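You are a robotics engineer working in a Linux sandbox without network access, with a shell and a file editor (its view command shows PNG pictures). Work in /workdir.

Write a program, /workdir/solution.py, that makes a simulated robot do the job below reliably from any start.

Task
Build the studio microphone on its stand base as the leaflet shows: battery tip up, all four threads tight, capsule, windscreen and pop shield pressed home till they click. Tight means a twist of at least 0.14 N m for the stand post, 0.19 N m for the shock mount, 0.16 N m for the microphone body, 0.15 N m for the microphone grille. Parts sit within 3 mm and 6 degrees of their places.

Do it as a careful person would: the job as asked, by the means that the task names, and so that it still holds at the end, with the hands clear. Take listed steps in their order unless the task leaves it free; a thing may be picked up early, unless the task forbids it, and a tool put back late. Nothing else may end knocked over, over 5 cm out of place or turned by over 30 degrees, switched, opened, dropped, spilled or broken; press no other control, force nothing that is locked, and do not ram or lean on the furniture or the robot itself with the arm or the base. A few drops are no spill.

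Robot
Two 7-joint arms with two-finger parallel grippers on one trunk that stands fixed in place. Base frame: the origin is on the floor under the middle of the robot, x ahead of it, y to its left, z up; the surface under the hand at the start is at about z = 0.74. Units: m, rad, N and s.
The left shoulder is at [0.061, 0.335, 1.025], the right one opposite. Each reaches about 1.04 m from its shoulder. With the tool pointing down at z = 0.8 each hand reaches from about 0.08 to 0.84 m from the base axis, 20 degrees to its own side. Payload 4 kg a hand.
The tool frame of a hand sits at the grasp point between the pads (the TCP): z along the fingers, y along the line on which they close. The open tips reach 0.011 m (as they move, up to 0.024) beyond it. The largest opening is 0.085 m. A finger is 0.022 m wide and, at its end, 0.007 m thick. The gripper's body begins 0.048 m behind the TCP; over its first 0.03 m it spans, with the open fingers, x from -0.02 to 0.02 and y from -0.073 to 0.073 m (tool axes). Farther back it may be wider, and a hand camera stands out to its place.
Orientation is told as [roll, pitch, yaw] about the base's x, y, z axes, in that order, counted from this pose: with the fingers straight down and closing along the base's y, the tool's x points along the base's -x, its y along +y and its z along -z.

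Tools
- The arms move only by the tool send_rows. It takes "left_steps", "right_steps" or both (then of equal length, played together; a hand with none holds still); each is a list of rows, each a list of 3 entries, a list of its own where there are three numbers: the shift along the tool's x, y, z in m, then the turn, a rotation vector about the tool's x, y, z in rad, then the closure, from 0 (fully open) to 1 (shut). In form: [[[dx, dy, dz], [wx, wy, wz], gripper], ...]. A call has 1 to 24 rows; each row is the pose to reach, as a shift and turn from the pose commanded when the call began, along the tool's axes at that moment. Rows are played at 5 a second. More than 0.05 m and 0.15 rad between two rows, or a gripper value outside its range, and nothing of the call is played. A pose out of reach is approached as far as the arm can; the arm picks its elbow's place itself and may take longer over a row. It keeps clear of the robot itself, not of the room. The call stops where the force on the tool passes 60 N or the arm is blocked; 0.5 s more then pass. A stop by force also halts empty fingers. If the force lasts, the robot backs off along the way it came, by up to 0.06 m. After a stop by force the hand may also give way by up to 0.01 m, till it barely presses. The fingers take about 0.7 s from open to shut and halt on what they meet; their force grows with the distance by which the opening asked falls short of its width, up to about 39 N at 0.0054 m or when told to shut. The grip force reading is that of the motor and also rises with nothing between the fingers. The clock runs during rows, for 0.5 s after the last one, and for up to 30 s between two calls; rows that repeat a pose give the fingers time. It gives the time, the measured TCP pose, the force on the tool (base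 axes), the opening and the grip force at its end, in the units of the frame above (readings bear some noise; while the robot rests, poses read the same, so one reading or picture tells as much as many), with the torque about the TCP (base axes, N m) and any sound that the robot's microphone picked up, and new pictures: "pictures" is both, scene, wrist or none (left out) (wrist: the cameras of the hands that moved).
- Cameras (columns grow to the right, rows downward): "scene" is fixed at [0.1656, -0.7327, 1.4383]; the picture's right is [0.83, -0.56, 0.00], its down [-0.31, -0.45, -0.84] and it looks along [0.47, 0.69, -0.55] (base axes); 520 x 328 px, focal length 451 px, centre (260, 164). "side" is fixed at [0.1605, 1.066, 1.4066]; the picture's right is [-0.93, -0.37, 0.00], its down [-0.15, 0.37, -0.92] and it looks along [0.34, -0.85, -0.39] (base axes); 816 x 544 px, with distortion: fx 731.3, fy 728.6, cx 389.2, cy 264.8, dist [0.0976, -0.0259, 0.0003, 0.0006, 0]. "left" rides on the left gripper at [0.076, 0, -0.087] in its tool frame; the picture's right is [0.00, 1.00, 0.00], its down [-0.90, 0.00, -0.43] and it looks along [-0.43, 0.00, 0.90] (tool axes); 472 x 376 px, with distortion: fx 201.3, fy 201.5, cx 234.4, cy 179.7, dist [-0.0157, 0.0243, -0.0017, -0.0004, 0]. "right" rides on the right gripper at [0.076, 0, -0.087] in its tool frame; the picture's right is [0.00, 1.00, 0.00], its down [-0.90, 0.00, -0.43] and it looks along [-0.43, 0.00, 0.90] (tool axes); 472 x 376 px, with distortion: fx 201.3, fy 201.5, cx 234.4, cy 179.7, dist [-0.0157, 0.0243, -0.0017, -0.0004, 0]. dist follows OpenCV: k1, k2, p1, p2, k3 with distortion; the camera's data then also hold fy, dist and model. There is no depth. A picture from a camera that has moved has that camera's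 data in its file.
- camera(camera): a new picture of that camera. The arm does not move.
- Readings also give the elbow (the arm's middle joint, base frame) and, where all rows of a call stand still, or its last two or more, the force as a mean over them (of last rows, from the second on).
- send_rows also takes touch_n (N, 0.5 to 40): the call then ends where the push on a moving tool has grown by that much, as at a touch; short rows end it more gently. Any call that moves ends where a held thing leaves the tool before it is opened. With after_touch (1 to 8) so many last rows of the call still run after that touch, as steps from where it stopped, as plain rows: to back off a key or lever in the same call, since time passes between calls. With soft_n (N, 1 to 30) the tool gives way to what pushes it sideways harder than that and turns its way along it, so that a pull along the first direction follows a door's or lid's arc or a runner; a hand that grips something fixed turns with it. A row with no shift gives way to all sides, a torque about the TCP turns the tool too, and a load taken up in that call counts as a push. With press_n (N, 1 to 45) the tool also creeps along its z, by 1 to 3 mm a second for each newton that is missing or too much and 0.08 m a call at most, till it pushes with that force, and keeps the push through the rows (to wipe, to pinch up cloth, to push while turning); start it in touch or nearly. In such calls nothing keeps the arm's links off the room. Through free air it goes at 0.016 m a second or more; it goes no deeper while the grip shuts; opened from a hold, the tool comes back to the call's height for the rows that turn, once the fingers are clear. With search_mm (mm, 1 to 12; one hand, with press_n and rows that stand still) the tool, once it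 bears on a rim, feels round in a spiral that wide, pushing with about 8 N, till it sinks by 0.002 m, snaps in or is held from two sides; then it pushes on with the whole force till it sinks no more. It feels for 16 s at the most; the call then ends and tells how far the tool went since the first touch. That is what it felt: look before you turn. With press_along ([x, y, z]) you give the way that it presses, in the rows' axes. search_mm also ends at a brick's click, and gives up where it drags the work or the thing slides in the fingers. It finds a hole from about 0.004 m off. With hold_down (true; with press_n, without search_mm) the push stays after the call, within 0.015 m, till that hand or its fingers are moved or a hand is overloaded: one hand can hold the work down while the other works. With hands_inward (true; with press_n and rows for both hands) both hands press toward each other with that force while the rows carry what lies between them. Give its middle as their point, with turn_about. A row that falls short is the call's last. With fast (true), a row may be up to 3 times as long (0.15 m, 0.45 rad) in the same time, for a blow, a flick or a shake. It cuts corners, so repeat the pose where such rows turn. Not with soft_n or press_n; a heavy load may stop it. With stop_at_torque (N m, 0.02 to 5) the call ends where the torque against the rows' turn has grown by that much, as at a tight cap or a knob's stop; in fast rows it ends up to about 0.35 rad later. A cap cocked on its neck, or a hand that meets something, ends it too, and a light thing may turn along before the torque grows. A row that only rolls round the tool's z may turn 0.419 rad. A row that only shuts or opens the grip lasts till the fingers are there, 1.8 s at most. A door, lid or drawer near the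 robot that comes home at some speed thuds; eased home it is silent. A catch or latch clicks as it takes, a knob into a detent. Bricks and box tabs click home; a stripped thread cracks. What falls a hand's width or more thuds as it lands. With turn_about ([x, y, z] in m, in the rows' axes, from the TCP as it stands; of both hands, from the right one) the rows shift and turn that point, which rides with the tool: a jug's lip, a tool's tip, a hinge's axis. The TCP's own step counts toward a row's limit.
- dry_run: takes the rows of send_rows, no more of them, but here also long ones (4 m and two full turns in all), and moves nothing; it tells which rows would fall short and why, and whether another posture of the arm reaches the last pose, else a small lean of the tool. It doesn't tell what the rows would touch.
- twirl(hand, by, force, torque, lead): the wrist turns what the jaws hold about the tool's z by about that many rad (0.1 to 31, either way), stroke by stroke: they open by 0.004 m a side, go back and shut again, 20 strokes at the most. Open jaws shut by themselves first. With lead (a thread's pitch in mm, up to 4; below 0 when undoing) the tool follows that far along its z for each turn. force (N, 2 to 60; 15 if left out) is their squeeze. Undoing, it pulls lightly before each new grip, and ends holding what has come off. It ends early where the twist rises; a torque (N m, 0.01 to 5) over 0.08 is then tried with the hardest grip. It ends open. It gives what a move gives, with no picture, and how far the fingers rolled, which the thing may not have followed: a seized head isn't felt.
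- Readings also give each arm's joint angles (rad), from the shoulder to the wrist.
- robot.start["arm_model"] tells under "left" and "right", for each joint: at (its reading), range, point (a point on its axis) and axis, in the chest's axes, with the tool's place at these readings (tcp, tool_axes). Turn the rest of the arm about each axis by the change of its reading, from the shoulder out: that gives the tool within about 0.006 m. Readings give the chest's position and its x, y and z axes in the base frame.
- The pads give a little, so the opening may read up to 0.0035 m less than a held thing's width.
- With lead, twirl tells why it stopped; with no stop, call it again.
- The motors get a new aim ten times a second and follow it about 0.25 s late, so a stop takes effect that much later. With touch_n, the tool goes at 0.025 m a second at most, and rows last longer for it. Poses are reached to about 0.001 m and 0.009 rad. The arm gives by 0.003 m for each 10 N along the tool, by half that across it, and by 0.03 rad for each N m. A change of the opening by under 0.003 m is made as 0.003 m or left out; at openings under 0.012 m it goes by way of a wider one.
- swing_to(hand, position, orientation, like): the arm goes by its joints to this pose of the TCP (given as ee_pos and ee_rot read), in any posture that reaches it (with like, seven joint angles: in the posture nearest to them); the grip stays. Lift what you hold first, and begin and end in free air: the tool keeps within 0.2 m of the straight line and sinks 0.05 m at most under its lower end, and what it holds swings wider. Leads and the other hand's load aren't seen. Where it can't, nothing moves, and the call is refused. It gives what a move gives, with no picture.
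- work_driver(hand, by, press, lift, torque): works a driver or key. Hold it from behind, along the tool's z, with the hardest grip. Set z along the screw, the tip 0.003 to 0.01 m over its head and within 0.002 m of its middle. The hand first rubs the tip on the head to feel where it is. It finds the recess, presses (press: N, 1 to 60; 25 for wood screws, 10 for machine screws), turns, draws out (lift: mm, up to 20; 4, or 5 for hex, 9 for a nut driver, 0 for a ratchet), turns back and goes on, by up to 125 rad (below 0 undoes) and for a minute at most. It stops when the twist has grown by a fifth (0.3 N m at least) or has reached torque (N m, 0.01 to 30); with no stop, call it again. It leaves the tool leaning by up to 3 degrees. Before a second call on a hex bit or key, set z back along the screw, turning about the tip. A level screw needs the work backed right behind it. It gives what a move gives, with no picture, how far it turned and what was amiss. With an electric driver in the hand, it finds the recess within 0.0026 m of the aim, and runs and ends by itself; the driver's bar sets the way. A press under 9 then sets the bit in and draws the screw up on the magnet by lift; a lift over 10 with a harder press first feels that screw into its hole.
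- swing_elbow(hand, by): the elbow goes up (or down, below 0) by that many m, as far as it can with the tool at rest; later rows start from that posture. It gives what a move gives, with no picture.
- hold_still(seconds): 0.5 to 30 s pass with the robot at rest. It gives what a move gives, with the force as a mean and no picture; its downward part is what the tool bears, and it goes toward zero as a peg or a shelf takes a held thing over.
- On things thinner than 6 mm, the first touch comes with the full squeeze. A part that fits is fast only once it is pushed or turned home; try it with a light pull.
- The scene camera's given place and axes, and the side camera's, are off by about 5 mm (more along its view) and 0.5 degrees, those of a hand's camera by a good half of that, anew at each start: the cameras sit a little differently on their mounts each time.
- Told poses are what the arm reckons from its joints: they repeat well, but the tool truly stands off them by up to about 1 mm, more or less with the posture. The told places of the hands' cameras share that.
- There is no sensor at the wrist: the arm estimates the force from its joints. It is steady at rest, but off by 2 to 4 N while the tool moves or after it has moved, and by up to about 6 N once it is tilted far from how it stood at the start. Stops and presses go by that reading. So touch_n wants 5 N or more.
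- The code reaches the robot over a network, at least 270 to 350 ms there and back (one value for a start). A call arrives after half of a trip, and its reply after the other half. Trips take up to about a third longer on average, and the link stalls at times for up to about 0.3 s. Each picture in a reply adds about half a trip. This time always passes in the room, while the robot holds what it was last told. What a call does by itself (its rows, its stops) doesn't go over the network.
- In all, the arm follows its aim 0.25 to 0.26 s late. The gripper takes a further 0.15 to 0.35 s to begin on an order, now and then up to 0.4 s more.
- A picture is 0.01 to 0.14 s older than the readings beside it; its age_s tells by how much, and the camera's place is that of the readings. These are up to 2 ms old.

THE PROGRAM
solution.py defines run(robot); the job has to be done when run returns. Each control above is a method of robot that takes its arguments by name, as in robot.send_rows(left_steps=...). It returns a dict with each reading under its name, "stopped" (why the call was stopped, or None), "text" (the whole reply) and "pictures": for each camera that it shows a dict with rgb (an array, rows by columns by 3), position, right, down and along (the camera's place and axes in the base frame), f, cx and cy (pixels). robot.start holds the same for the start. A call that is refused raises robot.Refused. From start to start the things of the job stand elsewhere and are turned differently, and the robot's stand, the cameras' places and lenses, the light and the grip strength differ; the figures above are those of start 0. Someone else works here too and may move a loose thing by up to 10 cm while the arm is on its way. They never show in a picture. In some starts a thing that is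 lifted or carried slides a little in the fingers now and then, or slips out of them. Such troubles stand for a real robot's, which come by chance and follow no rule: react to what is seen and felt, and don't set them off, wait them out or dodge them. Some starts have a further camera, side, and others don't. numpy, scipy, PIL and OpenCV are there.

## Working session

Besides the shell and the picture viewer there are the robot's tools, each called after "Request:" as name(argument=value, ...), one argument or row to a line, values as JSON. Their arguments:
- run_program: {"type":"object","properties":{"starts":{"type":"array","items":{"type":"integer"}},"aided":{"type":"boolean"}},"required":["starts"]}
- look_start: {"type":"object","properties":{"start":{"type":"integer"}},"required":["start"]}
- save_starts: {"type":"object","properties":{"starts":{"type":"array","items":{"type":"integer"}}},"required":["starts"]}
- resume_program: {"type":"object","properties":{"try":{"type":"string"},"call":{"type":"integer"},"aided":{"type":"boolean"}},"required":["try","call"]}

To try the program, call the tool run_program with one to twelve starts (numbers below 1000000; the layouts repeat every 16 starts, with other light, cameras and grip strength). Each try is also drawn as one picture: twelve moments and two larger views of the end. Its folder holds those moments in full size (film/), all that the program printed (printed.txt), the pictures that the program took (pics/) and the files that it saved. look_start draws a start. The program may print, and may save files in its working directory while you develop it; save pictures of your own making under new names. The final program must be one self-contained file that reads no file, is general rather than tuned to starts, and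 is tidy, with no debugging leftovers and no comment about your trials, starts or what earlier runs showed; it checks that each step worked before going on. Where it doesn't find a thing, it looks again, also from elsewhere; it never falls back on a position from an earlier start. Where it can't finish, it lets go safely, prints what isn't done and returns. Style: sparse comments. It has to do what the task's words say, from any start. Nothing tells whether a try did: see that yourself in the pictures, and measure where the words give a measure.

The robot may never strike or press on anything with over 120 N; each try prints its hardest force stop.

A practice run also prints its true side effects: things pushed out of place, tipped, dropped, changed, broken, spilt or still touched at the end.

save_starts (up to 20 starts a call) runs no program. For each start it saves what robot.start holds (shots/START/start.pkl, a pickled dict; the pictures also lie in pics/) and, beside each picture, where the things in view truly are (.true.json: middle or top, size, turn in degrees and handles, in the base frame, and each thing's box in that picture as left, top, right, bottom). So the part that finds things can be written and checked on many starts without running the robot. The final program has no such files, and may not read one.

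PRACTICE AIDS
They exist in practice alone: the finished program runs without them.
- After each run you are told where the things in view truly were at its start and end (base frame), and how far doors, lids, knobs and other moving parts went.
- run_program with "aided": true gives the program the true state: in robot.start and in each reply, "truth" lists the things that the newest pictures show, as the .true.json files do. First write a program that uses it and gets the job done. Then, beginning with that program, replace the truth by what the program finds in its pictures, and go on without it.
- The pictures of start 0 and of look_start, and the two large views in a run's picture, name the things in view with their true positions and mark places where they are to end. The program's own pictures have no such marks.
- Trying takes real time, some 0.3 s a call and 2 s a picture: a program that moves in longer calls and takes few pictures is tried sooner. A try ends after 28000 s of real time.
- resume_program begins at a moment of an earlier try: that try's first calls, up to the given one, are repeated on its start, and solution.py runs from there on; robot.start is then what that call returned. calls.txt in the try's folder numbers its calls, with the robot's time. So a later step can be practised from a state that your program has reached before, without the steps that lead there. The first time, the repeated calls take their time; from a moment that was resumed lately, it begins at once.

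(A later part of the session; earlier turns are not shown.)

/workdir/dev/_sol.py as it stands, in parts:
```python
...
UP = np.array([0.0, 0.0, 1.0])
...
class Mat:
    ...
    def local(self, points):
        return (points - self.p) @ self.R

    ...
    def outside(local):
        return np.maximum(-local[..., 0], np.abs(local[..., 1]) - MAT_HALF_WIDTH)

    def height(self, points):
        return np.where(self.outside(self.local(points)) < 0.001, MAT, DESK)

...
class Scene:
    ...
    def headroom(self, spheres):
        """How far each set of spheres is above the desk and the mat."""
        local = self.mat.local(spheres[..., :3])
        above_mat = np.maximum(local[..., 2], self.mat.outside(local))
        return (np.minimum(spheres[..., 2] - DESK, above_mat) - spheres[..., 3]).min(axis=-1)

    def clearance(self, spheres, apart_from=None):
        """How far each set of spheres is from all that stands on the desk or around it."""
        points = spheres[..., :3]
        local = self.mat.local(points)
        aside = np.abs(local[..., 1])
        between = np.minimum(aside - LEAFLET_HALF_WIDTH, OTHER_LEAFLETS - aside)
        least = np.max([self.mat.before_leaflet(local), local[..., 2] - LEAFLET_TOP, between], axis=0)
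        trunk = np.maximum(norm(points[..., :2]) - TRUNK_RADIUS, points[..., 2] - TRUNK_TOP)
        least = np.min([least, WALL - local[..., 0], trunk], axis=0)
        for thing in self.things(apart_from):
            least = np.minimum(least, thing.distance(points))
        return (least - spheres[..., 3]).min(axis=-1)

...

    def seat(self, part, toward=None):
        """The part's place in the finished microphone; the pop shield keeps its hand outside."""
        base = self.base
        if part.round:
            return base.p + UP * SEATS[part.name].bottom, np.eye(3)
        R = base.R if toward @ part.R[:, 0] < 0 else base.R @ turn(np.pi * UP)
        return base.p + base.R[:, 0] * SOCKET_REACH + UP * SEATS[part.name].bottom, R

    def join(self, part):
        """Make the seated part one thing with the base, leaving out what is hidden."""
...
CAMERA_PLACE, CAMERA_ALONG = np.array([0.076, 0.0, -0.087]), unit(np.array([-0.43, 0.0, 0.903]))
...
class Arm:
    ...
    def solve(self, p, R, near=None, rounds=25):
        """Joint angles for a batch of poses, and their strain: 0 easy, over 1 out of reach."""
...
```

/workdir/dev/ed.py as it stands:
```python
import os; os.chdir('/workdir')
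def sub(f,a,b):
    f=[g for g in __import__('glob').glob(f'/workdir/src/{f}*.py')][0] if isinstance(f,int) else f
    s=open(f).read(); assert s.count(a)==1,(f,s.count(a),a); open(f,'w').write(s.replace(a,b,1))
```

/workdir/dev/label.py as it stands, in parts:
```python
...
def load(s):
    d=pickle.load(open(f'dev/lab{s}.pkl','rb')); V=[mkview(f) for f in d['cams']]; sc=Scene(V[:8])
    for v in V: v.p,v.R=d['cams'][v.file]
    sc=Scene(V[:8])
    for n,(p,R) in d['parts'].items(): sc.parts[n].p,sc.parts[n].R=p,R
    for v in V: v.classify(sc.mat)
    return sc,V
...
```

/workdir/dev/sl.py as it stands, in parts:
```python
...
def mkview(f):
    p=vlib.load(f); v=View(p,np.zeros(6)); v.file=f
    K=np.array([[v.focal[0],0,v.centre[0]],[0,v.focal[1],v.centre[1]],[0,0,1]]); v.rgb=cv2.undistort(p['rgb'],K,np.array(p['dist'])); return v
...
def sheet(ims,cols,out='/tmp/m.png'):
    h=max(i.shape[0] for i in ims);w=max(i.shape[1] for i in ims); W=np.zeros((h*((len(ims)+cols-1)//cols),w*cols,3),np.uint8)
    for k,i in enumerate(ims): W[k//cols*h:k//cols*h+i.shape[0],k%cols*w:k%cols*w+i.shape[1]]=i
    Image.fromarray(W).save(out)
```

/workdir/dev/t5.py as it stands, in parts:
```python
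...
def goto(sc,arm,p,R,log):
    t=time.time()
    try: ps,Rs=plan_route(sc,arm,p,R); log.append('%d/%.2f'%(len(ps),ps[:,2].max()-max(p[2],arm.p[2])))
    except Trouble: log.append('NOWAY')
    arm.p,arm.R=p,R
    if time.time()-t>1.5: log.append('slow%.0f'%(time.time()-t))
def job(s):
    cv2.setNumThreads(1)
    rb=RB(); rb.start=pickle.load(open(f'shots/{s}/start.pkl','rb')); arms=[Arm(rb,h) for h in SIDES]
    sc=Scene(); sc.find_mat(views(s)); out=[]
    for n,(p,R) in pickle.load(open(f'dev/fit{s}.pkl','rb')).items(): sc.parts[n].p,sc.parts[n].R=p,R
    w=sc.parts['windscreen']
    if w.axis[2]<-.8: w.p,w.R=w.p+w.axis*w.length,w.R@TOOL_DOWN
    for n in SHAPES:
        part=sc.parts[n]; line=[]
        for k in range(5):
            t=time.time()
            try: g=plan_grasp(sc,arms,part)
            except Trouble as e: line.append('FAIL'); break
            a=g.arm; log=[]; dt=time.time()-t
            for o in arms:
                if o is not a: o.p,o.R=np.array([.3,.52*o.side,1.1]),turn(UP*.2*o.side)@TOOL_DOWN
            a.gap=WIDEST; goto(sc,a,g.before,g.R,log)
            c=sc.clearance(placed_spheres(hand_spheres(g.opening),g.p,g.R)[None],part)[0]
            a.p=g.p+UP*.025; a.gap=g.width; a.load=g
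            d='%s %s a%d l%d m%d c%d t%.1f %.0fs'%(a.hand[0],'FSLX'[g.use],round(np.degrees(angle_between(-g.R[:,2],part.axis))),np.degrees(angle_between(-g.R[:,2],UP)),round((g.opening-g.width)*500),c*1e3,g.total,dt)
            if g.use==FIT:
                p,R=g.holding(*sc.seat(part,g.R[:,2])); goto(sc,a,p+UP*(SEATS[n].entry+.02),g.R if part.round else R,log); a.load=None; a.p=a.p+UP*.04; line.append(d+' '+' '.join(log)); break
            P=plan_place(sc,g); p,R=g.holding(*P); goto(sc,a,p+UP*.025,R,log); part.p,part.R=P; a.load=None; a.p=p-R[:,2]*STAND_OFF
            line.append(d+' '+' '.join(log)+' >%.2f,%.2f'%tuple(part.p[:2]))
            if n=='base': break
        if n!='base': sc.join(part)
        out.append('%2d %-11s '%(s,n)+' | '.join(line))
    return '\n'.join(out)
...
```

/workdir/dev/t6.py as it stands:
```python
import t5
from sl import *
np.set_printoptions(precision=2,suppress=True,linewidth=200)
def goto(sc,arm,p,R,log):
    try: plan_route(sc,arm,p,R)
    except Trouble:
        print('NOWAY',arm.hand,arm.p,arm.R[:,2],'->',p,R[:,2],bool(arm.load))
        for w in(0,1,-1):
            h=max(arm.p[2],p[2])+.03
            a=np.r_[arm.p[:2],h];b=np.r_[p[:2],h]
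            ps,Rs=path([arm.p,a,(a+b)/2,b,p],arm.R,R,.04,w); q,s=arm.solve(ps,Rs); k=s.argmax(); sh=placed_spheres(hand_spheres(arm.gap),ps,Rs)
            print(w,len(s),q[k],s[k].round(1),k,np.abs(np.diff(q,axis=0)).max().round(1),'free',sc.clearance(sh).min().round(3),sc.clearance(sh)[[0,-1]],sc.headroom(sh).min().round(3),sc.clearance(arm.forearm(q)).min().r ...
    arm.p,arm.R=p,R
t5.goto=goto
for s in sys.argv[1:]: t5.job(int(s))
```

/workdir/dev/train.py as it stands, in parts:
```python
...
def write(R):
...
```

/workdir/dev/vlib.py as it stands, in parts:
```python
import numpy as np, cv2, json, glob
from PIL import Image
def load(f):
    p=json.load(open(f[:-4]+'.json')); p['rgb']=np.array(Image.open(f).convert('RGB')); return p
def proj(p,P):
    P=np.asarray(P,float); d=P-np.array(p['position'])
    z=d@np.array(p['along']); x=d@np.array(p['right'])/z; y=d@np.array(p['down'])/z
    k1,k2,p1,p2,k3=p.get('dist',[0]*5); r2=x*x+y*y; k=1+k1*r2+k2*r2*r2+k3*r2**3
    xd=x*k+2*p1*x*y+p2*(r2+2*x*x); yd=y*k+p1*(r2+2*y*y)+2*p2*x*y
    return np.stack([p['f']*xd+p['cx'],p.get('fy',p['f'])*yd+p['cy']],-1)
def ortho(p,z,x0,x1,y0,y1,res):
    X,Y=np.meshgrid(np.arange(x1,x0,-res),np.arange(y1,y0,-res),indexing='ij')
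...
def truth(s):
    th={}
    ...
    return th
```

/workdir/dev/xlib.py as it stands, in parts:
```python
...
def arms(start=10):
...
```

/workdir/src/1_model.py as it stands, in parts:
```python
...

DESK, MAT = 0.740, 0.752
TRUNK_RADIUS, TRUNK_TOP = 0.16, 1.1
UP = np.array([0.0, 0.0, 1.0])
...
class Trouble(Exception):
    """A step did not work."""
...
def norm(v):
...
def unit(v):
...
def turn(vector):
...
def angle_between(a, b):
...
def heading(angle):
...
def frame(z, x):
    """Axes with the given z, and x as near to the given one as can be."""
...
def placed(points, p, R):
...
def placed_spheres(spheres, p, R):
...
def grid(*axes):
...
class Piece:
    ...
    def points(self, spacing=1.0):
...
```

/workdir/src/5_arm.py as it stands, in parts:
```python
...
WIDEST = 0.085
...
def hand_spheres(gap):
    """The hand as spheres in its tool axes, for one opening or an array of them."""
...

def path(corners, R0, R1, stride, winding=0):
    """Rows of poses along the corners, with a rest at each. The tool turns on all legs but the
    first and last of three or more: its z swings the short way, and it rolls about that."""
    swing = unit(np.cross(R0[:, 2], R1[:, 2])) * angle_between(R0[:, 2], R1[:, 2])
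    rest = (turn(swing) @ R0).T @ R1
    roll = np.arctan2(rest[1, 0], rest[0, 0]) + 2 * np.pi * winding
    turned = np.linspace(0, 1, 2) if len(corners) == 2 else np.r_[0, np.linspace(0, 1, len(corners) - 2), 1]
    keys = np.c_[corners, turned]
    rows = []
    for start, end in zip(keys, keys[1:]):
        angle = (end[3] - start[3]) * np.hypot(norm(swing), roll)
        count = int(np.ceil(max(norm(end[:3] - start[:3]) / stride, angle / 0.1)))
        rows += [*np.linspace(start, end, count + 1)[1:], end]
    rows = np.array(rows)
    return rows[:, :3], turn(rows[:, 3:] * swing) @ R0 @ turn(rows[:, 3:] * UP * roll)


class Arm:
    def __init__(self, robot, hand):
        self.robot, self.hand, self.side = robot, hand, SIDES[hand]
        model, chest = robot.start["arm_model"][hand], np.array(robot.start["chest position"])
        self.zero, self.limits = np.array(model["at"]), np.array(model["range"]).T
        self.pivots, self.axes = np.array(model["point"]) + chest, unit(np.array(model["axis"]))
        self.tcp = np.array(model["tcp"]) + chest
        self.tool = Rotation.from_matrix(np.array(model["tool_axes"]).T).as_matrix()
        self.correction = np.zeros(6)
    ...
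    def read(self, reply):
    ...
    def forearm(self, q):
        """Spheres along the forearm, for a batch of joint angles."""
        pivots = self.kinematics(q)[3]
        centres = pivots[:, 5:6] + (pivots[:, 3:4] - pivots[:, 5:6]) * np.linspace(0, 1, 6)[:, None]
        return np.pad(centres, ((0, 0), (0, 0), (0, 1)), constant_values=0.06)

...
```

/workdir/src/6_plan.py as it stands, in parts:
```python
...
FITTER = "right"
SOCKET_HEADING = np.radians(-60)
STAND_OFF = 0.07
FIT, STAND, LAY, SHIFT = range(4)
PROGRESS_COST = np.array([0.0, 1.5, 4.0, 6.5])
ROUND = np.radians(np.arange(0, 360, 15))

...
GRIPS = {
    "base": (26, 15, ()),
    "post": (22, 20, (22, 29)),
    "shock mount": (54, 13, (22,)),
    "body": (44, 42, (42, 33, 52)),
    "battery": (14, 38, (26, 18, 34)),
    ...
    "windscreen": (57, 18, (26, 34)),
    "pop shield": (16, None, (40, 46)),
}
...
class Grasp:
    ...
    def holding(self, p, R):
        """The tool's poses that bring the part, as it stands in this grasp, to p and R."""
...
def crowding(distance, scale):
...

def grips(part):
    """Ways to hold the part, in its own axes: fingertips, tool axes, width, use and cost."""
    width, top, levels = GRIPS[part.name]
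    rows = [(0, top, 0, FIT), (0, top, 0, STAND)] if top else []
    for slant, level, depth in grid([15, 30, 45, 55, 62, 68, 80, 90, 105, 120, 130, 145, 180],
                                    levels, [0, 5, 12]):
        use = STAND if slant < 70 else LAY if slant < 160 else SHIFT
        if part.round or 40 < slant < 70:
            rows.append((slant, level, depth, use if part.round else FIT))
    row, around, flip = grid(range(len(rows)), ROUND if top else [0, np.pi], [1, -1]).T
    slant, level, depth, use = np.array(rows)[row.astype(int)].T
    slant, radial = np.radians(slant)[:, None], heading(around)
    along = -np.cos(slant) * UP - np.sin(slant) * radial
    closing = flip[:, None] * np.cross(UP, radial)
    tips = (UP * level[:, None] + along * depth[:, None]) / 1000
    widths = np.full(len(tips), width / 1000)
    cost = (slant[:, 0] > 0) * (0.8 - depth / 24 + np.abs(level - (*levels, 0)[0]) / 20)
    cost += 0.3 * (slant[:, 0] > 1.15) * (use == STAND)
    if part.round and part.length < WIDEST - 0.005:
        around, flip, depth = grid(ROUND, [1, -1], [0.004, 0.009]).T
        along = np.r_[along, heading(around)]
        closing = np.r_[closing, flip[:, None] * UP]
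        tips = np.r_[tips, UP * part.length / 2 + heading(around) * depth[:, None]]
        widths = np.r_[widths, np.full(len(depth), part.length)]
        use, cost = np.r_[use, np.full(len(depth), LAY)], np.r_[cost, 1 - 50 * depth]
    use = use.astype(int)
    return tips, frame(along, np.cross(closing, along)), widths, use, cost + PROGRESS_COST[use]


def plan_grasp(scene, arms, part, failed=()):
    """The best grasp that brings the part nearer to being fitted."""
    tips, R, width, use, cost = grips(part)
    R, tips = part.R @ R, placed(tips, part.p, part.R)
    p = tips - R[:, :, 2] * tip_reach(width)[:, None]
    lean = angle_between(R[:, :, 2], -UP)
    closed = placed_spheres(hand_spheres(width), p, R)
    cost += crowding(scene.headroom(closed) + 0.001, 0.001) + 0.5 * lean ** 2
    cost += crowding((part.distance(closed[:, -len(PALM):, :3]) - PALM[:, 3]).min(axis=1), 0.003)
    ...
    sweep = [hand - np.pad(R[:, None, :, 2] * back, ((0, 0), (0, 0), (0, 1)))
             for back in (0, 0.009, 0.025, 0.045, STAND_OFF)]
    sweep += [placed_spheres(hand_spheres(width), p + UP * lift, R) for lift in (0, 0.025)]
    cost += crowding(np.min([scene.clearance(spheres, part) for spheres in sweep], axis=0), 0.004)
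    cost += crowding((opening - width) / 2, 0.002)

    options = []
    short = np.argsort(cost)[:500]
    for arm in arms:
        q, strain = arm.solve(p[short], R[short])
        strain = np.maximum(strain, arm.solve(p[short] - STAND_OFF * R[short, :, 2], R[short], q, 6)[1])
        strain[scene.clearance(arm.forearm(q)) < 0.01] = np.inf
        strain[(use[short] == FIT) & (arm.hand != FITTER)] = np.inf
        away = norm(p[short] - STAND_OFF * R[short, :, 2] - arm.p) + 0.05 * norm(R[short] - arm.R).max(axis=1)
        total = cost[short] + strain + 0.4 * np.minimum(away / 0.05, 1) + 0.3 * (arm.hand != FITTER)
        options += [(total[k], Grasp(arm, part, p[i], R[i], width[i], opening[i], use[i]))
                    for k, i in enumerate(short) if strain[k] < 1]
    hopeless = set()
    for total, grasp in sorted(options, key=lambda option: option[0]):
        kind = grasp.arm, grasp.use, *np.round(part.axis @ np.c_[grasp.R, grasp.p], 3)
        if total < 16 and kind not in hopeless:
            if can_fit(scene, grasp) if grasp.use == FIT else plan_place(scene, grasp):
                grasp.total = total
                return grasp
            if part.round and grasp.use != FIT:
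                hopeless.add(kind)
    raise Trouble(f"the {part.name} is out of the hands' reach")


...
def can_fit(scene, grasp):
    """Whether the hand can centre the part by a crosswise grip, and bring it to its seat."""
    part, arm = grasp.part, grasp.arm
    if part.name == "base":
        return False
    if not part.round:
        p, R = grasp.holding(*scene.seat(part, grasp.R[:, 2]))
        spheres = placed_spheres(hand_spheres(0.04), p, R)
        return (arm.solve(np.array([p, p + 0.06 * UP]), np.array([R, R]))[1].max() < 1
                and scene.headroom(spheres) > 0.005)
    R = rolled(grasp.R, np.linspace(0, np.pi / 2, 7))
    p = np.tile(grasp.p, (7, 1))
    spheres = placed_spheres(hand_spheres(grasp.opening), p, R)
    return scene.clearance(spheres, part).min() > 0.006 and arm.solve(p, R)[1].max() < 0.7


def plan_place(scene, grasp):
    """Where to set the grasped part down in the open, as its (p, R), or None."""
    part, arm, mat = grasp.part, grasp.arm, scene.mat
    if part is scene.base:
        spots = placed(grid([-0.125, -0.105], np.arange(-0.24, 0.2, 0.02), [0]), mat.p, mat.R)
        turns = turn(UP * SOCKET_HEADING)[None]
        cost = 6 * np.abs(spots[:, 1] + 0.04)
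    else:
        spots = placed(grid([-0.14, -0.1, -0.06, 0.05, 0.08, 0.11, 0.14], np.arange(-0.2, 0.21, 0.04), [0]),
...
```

```bash
cd /workdir; export OMP_NUM_THREADS=1 OPENBLAS_NUM_THREADS=1; python3 dev/t6.py 0 5 | head -12;  cat > dev/t7.py <<'E'
from sl import *
np.set_printoptions(precision=2,suppress=True,linewidth=200)
class RB: pass
def tilted(az,a,cam): 
    u=heading(np.radians(np.asarray(az,float))); a=np.radians(a); return frame(-np.cos(a)*UP-np.sin(a)*u,cam*(u*np.cos(a)-UP*np.sin(a)))
for s in (4,6,15,3):
    rb=RB(); rb.start=pickle.load(open(f'shots/{s}/start.pkl','rb')); A=Arm(rb,'right')
    p,R=pickle.load(open(f'dev/fit{s}.pkl','rb'))['pop shield']; az=np.degrees(np.arctan2(-R[1,0],-R[0,0])); print(s,p,R[:,2],R[:,0])
    for al,cam in((45,1),(55,-1),(62,-1)):
        Rt=tilted([az],al,cam); q,st=A.solve((p+UP*.05-Rt[0,:,2]*.08)[None],Rt); print('  ',al,cam,q[0],st)
az=np.arange(-180,180,20); print(az)
for x in(.33,.4,.47):
  for al,cam in((45,1),(55,-1)):
    P=np.array([x,-.04,.80])+heading(np.radians(az))*.065
    print(x,al,np.minimum(9,A.solve(P,tilted(az,al,cam))[1]).round(1))
E
python3 dev/t7.py
```

```text
NOWAY right [ 0.45 -0.05  1.05] [ 0.  0. -1.] -> [0.62 0.27 0.84] [ 0.84 -0.02 -0.53] False
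0 35 [ 0.96  0.59  0.04  1.05  0.4   1.22 -3.09] 2.0 13 6.2 free 0.044 [0.09 0.04] 0.05 -0.001
1 97 [ 0.75  0.44  0.01  1.19  0.11  1.39 -3.14] 2.4 15 6.2 free 0.044 [0.09 0.04] 0.05 -0.001
-1 55 [1.14 1.02 0.11 0.56 0.86 1.18 1.87] 0.2 46 0.1 free 0.044 [0.09 0.04] 0.05 -0.001
NOWAY right [0.53 0.08 0.82] [ 0.62 -0.62 -0.47] -> [0.59 0.03 0.87] [ 0.  0. -1.] False
0 41 [ 1.18  1.24  0.13  0.87  0.87  1.55 -2.17] 0.0 0 0.1 free 0.03 [0.05 0.06] 0.09 0.002
1 41 [ 1.    0.97  0.07  1.    0.61  1.35 -3.14] 2.4 15 6.2 free 0.03 [0.05 0.06] 0.09 0.002
-1 103 [ 0.91  0.92  0.06  1.01  0.48  1.29 -3.09] 2.0 54 6.2 free 0.014 [0.05 0.06] 0.09 0.002
NOWAY right [0.46 0.05 0.81] [ 0.44 -0.76 -0.47] -> [ 0.5  -0.02  0.85] [ 0.  0. -1.] False
0 41 [ 1.1   1.01  0.06  1.06  0.61  1.55 -3.1 ] 2.1 11 6.2 free 0.039 [0.04 0.06] 0.078 -0.012
1 103 [1.19 1.14 0.15 0.92 0.65 1.69 3.13] 2.3 11 6.2 free 0.038 [0.04 0.06] 0.078 -0.012
-1 41 [ 1.24  1.22  0.21  0.84  0.66  1.77 -2.24] 0.3 1 0.1 free 0.039 [0.04 0.06] 0.078 -0.012
4 [0.64 0.3  0.75] [-0.03  0.01  1.  ] [ 0.99 -0.13  0.03]
   45 1 [1.14 1.42 0.12 0.18 0.64 1.32 1.78] [2.25]
   55 -1 [ 1.22  1.39  0.15  0.42  0.85  1.2  -1.61] [0.65]
   62 -1 [ 1.26  1.42  0.18  0.48  0.97  1.19 -1.75] [0.41]
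6 [0.57 0.13 0.75] [-0.04 -0.01  1.  ] [1.   0.05 0.04]
   45 1 [1.31 0.82 0.35 1.64 1.   0.5  1.23] [0.]
   55 -1 [ 1.51  0.94  0.55  1.74  1.29  0.46 -2.37] [0.02]
   62 -1 [ 1.65  1.06  0.7   1.77  1.4   0.44 -2.63] [0.03]
15 [0.67 0.3  0.75] [0.   0.03 1.  ] [ 1.   -0.09  0.  ]
   45 1 [1.09 1.45 0.13 0.1  0.62 1.3  1.87] [3.02]
   55 -1 [ 1.17  1.39  0.15  0.42  0.84  1.14 -1.56] [0.68]
   62 -1 [ 1.22  1.41  0.19  0.5   0.98  1.11 -1.72] [0.35]
3 [0.6  0.08 0.75] [-0.03  0.    1.  ] [ 1.   -0.04  0.03]
   45 1 [1.24 0.81 0.36 1.68 1.02 0.49 1.2 ] [0.]
   55 -1 [ 1.45  0.93  0.57  1.77  1.3   0.45 -2.4 ] [0.02]
   62 -1 [ 1.58  1.06  0.7   1.8   1.42  0.45 -2.67] [0.03]
[-180 -160 -140 -120 -100  -80  -60  -40  -20    0   20   40   60   80  100  120  140  160]
0.33 45 [0.8 9.  9.  9.  9.  0.3 0.  0.  0.  0.  0.3 0.7 0.6 0.2 0.  0.  0.  0. ]
0.33 55 [1.7 9.  9.  9.  9.  1.7 0.2 0.  0.  0.5 1.9 9.  9.  1.3 0.2 0.  0.1 0.4]
0.4 45 [3.6 9.  9.  9.  3.9 0.  0.  0.  0.  0.6 7.1 9.  8.3 0.6 0.  0.  0.  0. ]
0.4 55 [0.9 9.  9.  9.  4.1 0.4 0.  0.  0.3 9.  9.  9.  9.  9.  0.3 0.  0.  0.3]
0.47 45 [4.4 9.  9.  8.6 0.8 0.  0.  0.  0.6 9.  9.  9.  9.  9.  0.1 0.  0.  0. ]
0.47 55 [5.4 9.  9.  9.  1.4 0.  0.  0.1 9.  9.  9.  9.  9.  9.  0.7 0.  0.  0.2]
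```

```bash
cd /workdir; export OMP_NUM_THREADS=1 OPENBLAS_NUM_THREADS=1; python3 - <<'E'
import sys; sys.path.insert(0,'dev')
from ed import *
sub(5,"np.linspace(0, 1, 6)[:, None]","np.linspace(0, 0.45, 4)[:, None]")
sub(5,'"""Spheres along the forearm, for','"""Spheres along the lower forearm, for')
sub(4,"""        trunk = np.maximum(norm(points[..., :2]) - TRUNK_RADIUS, points[..., 2] - TRUNK_TOP)
        least = np.min([least, WALL - local[..., 0], trunk], axis=0)
""","""        least = np.min([least, WALL - local[..., 0], norm(points[..., :2]) - TRUNK], axis=0)
""")
sub(1,'DESK, MAT = 0.740, 0.752\nTRUNK_RADIUS, TRUNK_TOP = 0.16, 1.1','DESK, MAT, TRUNK = 0.740, 0.752, 0.15')
sub(6,'np.radians(-60)','np.radians(-50)')
s=open('src/5_arm.py').read()
a=s.index('def path('); b=s.index('class Arm:')
s=s[:a]+'''def path(corners, R0, R1, stride, turned=(0, 1), winding=0):
    """Rows of poses along the corners, with a rest at each; turned is the share of the way from
    R0 to R1 at each corner. The tool's z swings the short way, and the tool rolls about it."""
    swing = unit(np.cross(R0[:, 2], R1[:, 2])) * angle_between(R0[:, 2], R1[:, 2])
    rest = (turn(swing) @ R0).T @ R1
    roll = np.arctan2(rest[1, 0], rest[0, 0]) + 2 * np.pi * winding
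    keys, rows = np.c_[corners, turned], []
    for start, end in zip(keys, keys[1:]):
        angle = (end[3] - start[3]) * np.hypot(norm(swing), roll)
        count = int(np.ceil(max(norm(end[:3] - start[:3]) / stride, angle / 0.1)))
        rows += [*np.linspace(start, end, count + 1)[1:], end]
    rows = np.array(rows)
    return rows[:, :3], turn(rows[:, 3:] * swing) @ R0 @ turn(rows[:, 3:] * UP * roll)


'''+s[b:]
open('src/5_arm.py','w').write(s)
s=open('src/6_plan.py').read()
a=s.index('def plan_place(')
s=s[:a]+'''def ease(scene, arm, p, R, gap, part):
    """The cost of coming to each of these poses along the tool's z; infinite where it can't be."""
    hand, back = hand_spheres(gap), STAND_OFF * R[:, :, 2]
    q, strain = arm.solve(p, R)
    free = scene.clearance(arm.forearm(q), part)
    for shift in (0, 0.05 * UP, -back):
        free = np.minimum(free, scene.clearance(placed_spheres(hand, p + shift, R), part))
        strain = np.maximum(strain, arm.solve(p + shift, R, q, 5)[1])
    fine = (strain < 0.9) & (free > 0.008) & (scene.headroom(placed_spheres(hand, p, R)) > 0.002)
    return np.where(fine, crowding(free, 0.008) + 2 * strain, np.inf)


def plan_place(scene, arms, grasp):
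    """Where to set the grasped part down in the open, as its (p, R), or None."""
    part, mat, gap = grasp.part, scene.mat, min(grasp.width + 0.02, WIDEST)
    if part is scene.base:
        spots = placed(grid([-0.125, -0.105], np.arange(-0.24, 0.2, 0.02), [0]), mat.p, mat.R)
        turns = turn(UP * SOCKET_HEADING)[None]
        cost = 6 * np.abs(spots[:, 1] + 0.04)
    else:
        rows = [-0.14, -0.1, -0.06, 0.05, 0.08, 0.11, 0.14]
        spots = placed(grid(rows, np.arange(-0.2, 0.21, 0.04), [0]), mat.p, mat.R)
        posture = {STAND: np.eye(3), SHIFT: TOOL_DOWN}.get(grasp.use)
        if posture is None:
            posture = frame(-grasp.R[:, 2] @ part.R * [1, 1, 0], UP).T
        turns = turn(UP * ROUND[:, None]) @ posture
        to_base = norm(spots - scene.base.p)
        cost = (2 * norm(spots - part.p) + 2 * to_base + 30 * np.maximum(0.15 - to_base, 0)
                + 0.5 * (mat.height(spots) < MAT) + 10 * np.maximum(spots[:, 0] - 0.6, 0))
    spots[:, 2] = mat.height(spots)
    room = scene.clearance(np.c_[spots + 0.02 * UP, np.full(len(spots), part.radius)][:, None], part)
    cost += np.where(room > 0.02, crowding(room, 0.02), np.inf)
    spot, way = grid(np.argsort(cost)[:16], range(len(turns))).T
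    R = turns[way]
    p = spots[spot] - R[:, :, 2] * [1, 1, 0] * part.length / 2
    p[:, 2] -= (R[:, 2] @ part.skin.T).min(axis=1)
    at, axes = grasp.holding(p, R)
    cost = cost[spot] + ease(scene, grasp.arm, at, axes, gap, part) + 0.15 * norm(axes - grasp.R).max(axis=1)
    if grasp.use == LAY:
        top = R[:, :, 2]
        cost += ease(scene, arms[FITTER], spots[spot] + 0.045 * UP, frame(-UP - 0.55 * top, top), gap, part)
    best = cost.argmin()
    return (p[best], R[best]) if np.isfinite(cost[best]) else None


def ways(start, end, low):
    """Corners of routes up, across and down, and how far the tool has turned at each; short
    routes first, or low ones."""
    sideways, found = unit(np.cross(end - start + [1e-6, 0, 0], UP)), []
    for rise, aside, arch, turned in grid(np.arange(0, 0.34, 0.03), [0, 0.1, -0.1, 0.2, -0.2],
                                          [0, 0.08], [0.5, 0, 1]):
        level = min(start[2], end[2]) + rise
        first, last = (p + UP * max(level - p[2], 0) for p in (start, end))
        corners = np.array([start, first, (first + last) / 2 + aside * sideways + arch * UP, last, end])
        cost = norm(np.diff(corners, axis=0)).sum() + 3 * low * corners[:, 2].max() + abs(turned - 0.5) / 8
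        found.append((cost, corners, [0, 0, turned, 1, 1]))
    return [way[1:] for way in sorted(found, key=lambda way: way[0])]


def plan_route(scene, arm, p, R):
    """Rows that take the tool to p and R, clear of things and within the joints' ranges."""
    spheres, held, margin = hand_spheres(arm.gap), None, 0.025
    if arm.load:
        held, margin = arm.load.part, 0.015
        skin = (placed(held.skin[::3], held.p, held.R) - arm.load.p) @ arm.load.R
        spheres = np.r_[spheres, np.pad(skin, ((0, 0), (0, 1)))]
    q = arm.solve(np.array([arm.p, p]), np.array([arm.R, R]))[0]
    q[0, 6] += 2 * np.pi * np.round((arm.q[6] - q[0, 6]) / (2 * np.pi))
    ps, Rs = path([arm.p, p], arm.R, R, 0.05)
    rolls = np.unwrap(np.r_[q[0, 6], arm.solve(ps, Rs)[0][:, 6]])
    winding = np.round((q[1, 6] - rolls[-1]) / (2 * np.pi) * (arm.axes[6] @ arm.tool[:, 2]))
    best, least = None, 1.0
    for corners, turned in ways(arm.p, p, bool(held)):
        ps, Rs = path(corners, arm.R, R, 0.025 if held else 0.04, turned, winding)
        fault = 0
        if scene.mat:
            shapes = placed_spheres(spheres, ps, Rs)
            free = np.minimum(scene.clearance(shapes, held), scene.headroom(shapes) - 0.008)
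            from_ends = np.minimum(norm(ps - arm.p), norm(ps - p))
            wanted = np.minimum(margin, min(free[0], free[-1]) + 0.15 * from_ends)
            fault = max(0, (wanted - free).max()) / (0.75 * margin)
        if fault < least:
            q, strain = arm.solve(ps, Rs, rounds=15)
            fault += 2 * max(0, strain.max() - max(0.6, strain[0], strain[-1]))
            fault += bool(scene.mat and scene.clearance(arm.forearm(q), held).min() < 0.005)
        if fault < least - 0.1:
            best, least = (ps, Rs), fault
        if least < 0.2:
            break
    if best is None:
        raise Trouble(f"the {arm.hand} arm finds no way")
    return best
'''
open('src/6_plan.py','w').write(s)
sub(6,'for arm in arms:','for arm in arms.values():')
sub(6,'else plan_place(scene, grasp):','else plan_place(scene, arms, grasp):')
sub(6,'np.linspace(0, np.pi / 2, 7))','np.linspace(0, np.pi / 2, 7))')
sub('dev/t5.py',"arms=[Arm(rb,h) for h in SIDES]","arms={h:Arm(rb,h) for h in SIDES}")
sub('dev/t5.py',"for o in arms:","for o in arms.values():")
sub('dev/t5.py',"plan_place(sc,g)","plan_place(sc,arms,g)")
sub('dev/t5.py',"    arm.p,arm.R=p,R\n","    arm.p,arm.R=p,R; arm.q=arm.solve(p[None],R[None])[0][0]\n")
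sub('dev/t5.py',"turn(UP*.2*o.side)@TOOL_DOWN","turn(UP*1.6*o.side)@TOOL_DOWN; o.q=o.solve(o.p[None],o.R[None])[0][0]")
E
time python3 dev/t5.py > /tmp/o.txt; grep -c . /tmp/o.txt; grep -E "FAIL|NOWAY| c-?[0-5] |t([6-9]|1[0-9])\.|slow|/0.[12]|\|.*\|.*\|" /tmp/o.txt | cut -c1-230
```

```text
144
 4 post        l L a90 l15 m12 c17 t5.6 1s 28/0.00 slow2 22/0.06 >0.58,0.12 | r S a62 l27 m12 c59 t2.8 0s 22/0.00 44/0.03 >0.56,0.08 | r F a0 l0 m12 c62 t0.4 2s 16/0.00 16/0.00
 4 pop shield  FAIL
 6 pop shield  r F a45 l47 m12 c14 t1.9 0s NOWAY slow2 62/0.01
 7 post        r S a68 l26 m7 c4 t5.3 0s 30/0.00 48/0.18 slow2 >0.62,-0.11 | r F a0 l0 m12 c67 t0.4 1s 22/0.00 12/0.00
10 body        l L a90 l0 m12 c20 t5.0 1s 20/0.00 22/0.03 >0.50,0.00 | r S a62 l28 m12 c64 t2.3 1s 26/0.00 23/0.01 >0.53,-0.02 | r F a0 l0 m12 c75 t0.4 2s NOWAY slow3 17/0.00
11 capsule     r S a62 l31 m12 c32 t2.7 0s 36/0.00 35/0.10 >0.60,-0.11 | r F a0 l0 m12 c65 t0.4 1s 18/0.00 17/0.00
14 shock mount l S a0 l0 m12 c15 t2.3 1s 25/0.00 36/0.26 >0.59,-0.03 | r F a0 l0 m12 c46 t0.4 1s 20/0.00 14/0.00
15 capsule     l S a55 l38 m12 c4 t5.4 1s 40/0.00 24/0.08 >0.61,0.07 | r F a0 l0 m12 c38 t0.4 1s 22/0.00 16/0.00
15 pop shield  FAIL
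real	2m50.072s
user	5m24.518s
sys	0m5.902s
```

```bash
cd /workdir; export OMP_NUM_THREADS=1 OPENBLAS_NUM_THREADS=1; python3 - <<'E'
import sys; sys.path.insert(0,'dev')
from ed import *
sub(6,'"pop shield": (16, None, (40, 46)),','"pop shield": (16, 201, (40, 46)),')
sub(6,'rows = [(0, top, 0, FIT), (0, top, 0, STAND)] if top else []','rows = [(0, top, 0, FIT), (0, top, 0, STAND)][:2 if part.name != "pop shield" else 1]')
s=open('src/6_plan.py').read()
a=s.index('def grips('); b=s.index('def plan_grasp(')
s=s[:a]+'''def grips(part):
    """Ways to hold the part, in its own axes: fingertips, tool axes, width, use and cost."""
    width, top, levels = GRIPS[part.name]
    slanted = grid(SLANTS, levels, [0, 5, 12], ROUND)
    if part.name == "pop shield":
        by_handle = (np.abs(slanted[:, 0] - 55) < 15) & (slanted[:, 3] % 180 == 0)
        rows = np.r_[grid([0], [top], [0], [90, 270], [DISC_THICKNESS], [FIT], [0]),
                     np.c_[slanted, np.tile([width, FIT, 2], (len(slanted), 1))][by_handle]]
    else:
        slant, level, depth, _ = slanted.T
        cost = 0.8 - depth / 24 + np.abs(level - levels[:1]) / 20 + 0.3 * (slant == 68)
        rows = np.r_[grid([0], [top], [0], ROUND, [width], [FIT, STAND], [0]),
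                     np.c_[slanted, 0 * slant + width, np.digitize(slant, [0, 70, 160]), cost]]
    slant, level, depth, around, widths, use, cost = rows.T
    slant, radial = np.radians(slant)[:, None], heading(np.radians(around))
    along, closing = -np.cos(slant) * UP - np.sin(slant) * radial, np.cross(UP, radial)
    tips = (UP * level[:, None] + along * depth[:, None]) / 1000
    ways = [np.c_[tips, along, closing * flip, widths / 1000, use, cost] for flip in (1, -1)]
    if part.round:
        around, flip, depth = grid(np.radians(ROUND), [1, -1], [0.004, 0.009]).T
        tips = UP * part.length / 2 + heading(around) * depth[:, None]
        by_ends = np.tile([part.length, LAY, 1], (len(tips), 1))
        ways.append(np.c_[tips, heading(around), flip[:, None] * UP, by_ends])
    tips, along, closing, rest = np.split(np.concatenate(ways), [3, 6, 9], axis=1)
    use = rest[:, 1].astype(int)
    return tips, frame(along, np.cross(closing, along)), rest[:, 0], use, rest[:, 2] + PROGRESS_COST[use]


'''+s[b:]
open('src/6_plan.py','w').write(s)
sub(6,'ROUND = np.radians(np.arange(0, 360, 15))','ROUND = np.arange(0, 360, 15)\nSLANTS = 15, 30, 45, 55, 62, 68, 80, 90, 105, 120, 130, 145, 180\nDISC_THICKNESS = 8')
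sub(6,'turn(UP * ROUND[:, None]) @ posture','turn(UP * np.radians(ROUND)[:, None]) @ posture')
sub(6,'strain[(use[short] == FIT) & (arm.hand != FITTER)] = np.inf','strain[(use[short] == FIT) & (arm.hand != FITTER) & part.round] = np.inf')
sub(6,"*scene.seat(part, grasp.R[:, 2])","*scene.seat(part, grasp.R[:, 2] + 0.5 * scene.mat.R[:, 0])")
sub(4,"""    def seat(self, part, toward=None):
        \"\"\"The part's place in the finished microphone; the pop shield keeps its hand outside.\"\"\"
        base = self.base
        if part.round:
            return base.p + UP * SEATS[part.name].bottom, np.eye(3)
        R = base.R if toward @ part.R[:, 0] < 0 else base.R @ turn(np.pi * UP)
        return base.p + base.R[:, 0] * SOCKET_REACH + UP * SEATS[part.name].bottom, R
""","""    def seat(self, part):
        \"\"\"The part's place in the finished microphone; the pop shield's x points at it.\"\"\"
        p = self.base.p + UP * SEATS[part.name].bottom
        if part.round:
            return p, np.eye(3)
        return p + self.base.R[:, 0] * SOCKET_REACH, self.base.R @ turn(np.pi * UP)
""")
sub(6,"*scene.seat(part, grasp.R[:, 2] + 0.5 * scene.mat.R[:, 0])","*scene.seat(part)")
sub(6,"""        p, R = grasp.holding(*scene.seat(part))
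        spheres = placed_spheres(hand_spheres(0.04), p, R)
        return (arm.solve(np.array([p, p + 0.06 * UP]), np.array([R, R]))[1].max() < 1
                and scene.headroom(spheres) > 0.005)
""","""        p, R = grasp.holding(*scene.seat(part))
        return np.isfinite(ease(scene, arm, p[None], R[None], 0.03, part)[0])
""")
sub('dev/t5.py',"sc.seat(part,g.R[:,2])","sc.seat(part)")
E
time python3 dev/t5.py > /tmp/o.txt; grep -c . /tmp/o.txt; grep -E "FAIL|NOWAY|pop|t([6-9]|1[0-9])\.|\|.*\|.*\|" /tmp/o.txt | cut -c1-230
```

```text
144
 0 pop shield  r F a55 l57 m12 c20 t3.0 0s 48/0.00 57/0.01
 1 pop shield  r F a45 l46 m12 c22 t2.8 0s 48/0.00 53/0.01
 2 pop shield  r F a45 l46 m12 c21 t2.8 0s 46/0.00 53/0.01
 3 pop shield  r F a45 l46 m12 c22 t3.1 0s 42/0.00 53/0.01
 4 pop shield  FAIL
 5 pop shield  r F a45 l47 m12 c22 t2.8 0s 14/0.00 53/0.01
 6 pop shield  r F a45 l47 m12 c22 t3.1 0s NOWAY slow2 60/0.01
 7 pop shield  r F a45 l47 m12 c22 t2.9 0s 15/0.00 56/0.00
 8 pop shield  r F a45 l46 m12 c22 t3.4 0s 34/0.00 60/0.01
 9 pop shield  r F a45 l47 m12 c22 t3.2 0s 42/0.00 59/0.01
10 body        l L a90 l0 m12 c20 t5.0 1s 20/0.00 22/0.03 >0.50,0.00 | r S a62 l28 m12 c64 t2.3 1s 20/0.00 23/0.01 >0.53,-0.02 | r F a0 l0 m12 c75 t0.4 2s NOWAY slow2 17/0.00
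10 pop shield  r F a45 l46 m12 c22 t2.8 0s 42/0.00 53/0.01
11 pop shield  r F a45 l45 m12 c22 t2.9 0s 15/0.00 56/0.00
12 pop shield  r F a55 l56 m12 c21 t2.9 0s 22/0.00 57/0.01
13 pop shield  r F a45 l47 m12 c22 t2.8 0s 44/0.00 55/0.00
14 pop shield  r F a45 l46 m12 c22 t2.8 0s 44/0.00 55/0.01
15 pop shield  FAIL
real	3m4.712s
user	5m51.652s
sys	0m6.577s
```

```bash
cd /workdir; export OMP_NUM_THREADS=1 OPENBLAS_NUM_THREADS=1; python3 - <<'E'
import sys; sys.path.insert(0,'dev')
from ed import *
sub(6,"R[None], 0.03, part)[0])","R[None], grasp.width + 0.006, part)[0])")
sub('dev/t5.py',"        part=sc.parts[n]; line=[]\n","        part=sc.parts[n]; line=[]\n        if os.environ.get('ONLY') and n not in ('base',os.environ['ONLY']): sc.join(part); continue\n")
sub('dev/t5.py',"class RB","import os\nclass RB")
E
ONLY='pop shield' python3 dev/t5.py | grep pop; sed -i 's/path(\[arm.p,a,(a+b)\/2,b,p\],arm.R,R,.04,w)/path([arm.p,a,(a+b)\/2,b,p],arm.R,R,.04,[0,0,.5,1,1],w)/; s/^    arm.p,arm.R=p,R$/    arm.p,arm.R=p,R; arm.q=arm.solve(p[None],R[None])[0][0]/' dev/t6.py; python3 dev/t6.py 10
```

```text
 0 pop shield  l F a0 l3 m12 c174 t0.7 0s 16/0.00 33/0.04
 1 pop shield  l F a0 l2 m12 c175 t0.7 0s 16/0.00 31/0.01
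 2 pop shield  l F a0 l1 m12 c173 t0.7 0s 18/0.00 33/0.04
 3 pop shield  l F a0 l1 m12 c130 t0.7 0s 18/0.00 34/0.00
 4 pop shield  l F a0 l1 m12 c174 t0.7 0s 16/0.00 33/0.01
 5 pop shield  l F a0 l2 m12 c174 t0.7 0s 14/0.00 31/0.01
 6 pop shield  l F a0 l2 m12 c155 t0.7 0s 16/0.00 33/0.00
 7 pop shield  r F a45 l47 m12 c22 t2.9 0s 46/0.00 56/0.00
 8 pop shield  l F a0 l1 m12 c147 t0.7 0s 18/0.00 33/0.00
 9 pop shield  l F a0 l2 m12 c135 t0.7 0s 18/0.00 33/0.00
10 pop shield  l F a0 l1 m12 c174 t0.7 0s 16/0.00 31/0.01
11 pop shield  l F a0 l0 m12 c163 t0.8 0s 36/0.00 46/0.00
12 pop shield  l F a0 l1 m12 c174 t0.7 0s 16/0.00 33/0.04
13 pop shield  l F a0 l2 m12 c158 t0.7 0s 32/0.00 44/0.00
14 pop shield  l F a0 l1 m12 c158 t0.7 0s 36/0.00 46/0.00
15 pop shield  l F a0 l1 m12 c174 t0.8 0s 16/0.00 44/0.00
NOWAY right [0.47 0.02 0.83] [ 0.76 -0.44 -0.47] -> [ 0.53 -0.02  0.89] [ 0.  0. -1.] False
0 20 [1.34 0.96 0.19 1.62 1.04 1.15 0.66] 0.0 0 0.1 free 0.041 [0.04 0.05] 0.064 -0.004
1 72 [ 0.75  0.64  0.03  1.41  0.24  1.03 -3.13] 2.4 54 6.2 free 0.041 [0.04 0.05] 0.064 -0.004
-1 72 [ 1.11  0.68  0.11  1.59  0.8   1.03 -3.12] 2.2 24 6.2 free 0.041 [0.04 0.05] 0.064 -0.004
```

```bash
cd /workdir; export OMP_NUM_THREADS=1 OPENBLAS_NUM_THREADS=1; ls runs/016_start10/pics runs/011_start10/pics runs/013_start10/pics | grep -E "right.png|left.png|:" | tr '\n' ' '; cat > /tmp/a.py <<'E'
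import sys; sys.path.insert(0,'/workdir/dev')
from sl import *
ims=[]
for f,gap in (('/workdir/surv/3/pics/005_right.png',.085),)+tuple((a,float(b)) for a,b in zip(sys.argv[1::2],sys.argv[2::2])):
    v=mkview(f); im=v.rgb.copy()
    C=np.column_stack([[0,1,0],np.cross(CAMERA_ALONG,[0,1,0]),CAMERA_ALONG])
    H=hand_spheres(gap)[:60,:3]; L=(H-CAMERA_PLACE)@C; uv=L[:,:2]/L[:,2:]*v.focal+v.centre
    for h in(uv[:30],uv[30:]): cv2.polylines(im,[cv2.convexHull(h.astype(np.int32))],True,(0,255,0))
    ims.append(im)
sheet(ims,3)
E
grep -l . runs/016_start10/pics/*right.json | head; grep -n grip runs/016_start10/printed.txt | cut -c1-200; grep -n "grip\|g2" runs/011_start10/printed.txt runs/013_start10/printed.txt | cut -c1-200
```

```text
runs/011_start10/pics: 135_right.png runs/013_start10/pics: 136_right.png 153_right.png 164_left.png 186_right.png 189_right.png 195_right.png runs/016_start10/pics: 206_right.png 215_right.png 244_right.png 253_right.png runs/016_start10/pics/206_right.json
runs/016_start10/pics/215_right.json
runs/016_start10/pics/244_right.json
runs/016_start10/pics/253_right.json
2:grip 686.1 [0.5824, -0.3149, 0.7703] [0.002, -0.698, 0.073] F [-4.2, -0.6, 7.7] Tz 0.14 gap 0.0263 []
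18:grip 756.7 [0.4553, -0.1687, 0.7839] [0.002, -0.382, -3.129] F [2.0, 0.0, 1.7] Tz -0.02 gap 0.042 []
runs/011_start10/printed.txt:2:grip 454.6 [0.3718, 0.0886, 0.8989] [0.007, -0.527, 1.555] F [0.5, -0.7, 1.2] Tz -0.01 gap 0.0 []
runs/013_start10/printed.txt:2:grip 456.2 [0.3709, 0.0906, 0.7682] [0.002, -0.524, 1.548] F [-0.6, -0.6, 0.9] Tz -0.08 gap 0.0437 []
runs/013_start10/printed.txt:10:g2 527.8 [0.3806, -0.0002, 0.8023] [-0.001, 0.002, -1.826] F [-0.5, -1.0, -0.2] Tz 0.06 gap 0.0437 []
runs/013_start10/printed.txt:13:twirl 552.0 [0.3818, -0.0002, 0.9323] [-0.007, 0.002, 1.334] F [-0.6, -0.4, 0.9] Tz 0.16 gap 0.0 ['heard: thud, thud', 'fingers rolled: 0.0', 'strokes: 0', 'stopped: th
runs/013_start10/printed.txt:18:g2 593.5 [0.4698, -0.2778, 0.8121] [0.002, -0.002, -2.62] F [0.8, -1.0, 1.2] Tz -0.16 gap 0.014 []
```

```bash
cd /workdir; export OMP_NUM_THREADS=1 OPENBLAS_NUM_THREADS=1; python3 /tmp/a.py runs/016_start10/pics/206_right.png .0263 runs/016_start10/pics/244_right.png .042 runs/011_start10/pics/135_right.png 0 runs/013_start10/pics/136_right.png .0437 runs/016_start10/pics/215_right.png .0263
```

```text
(no output)
```

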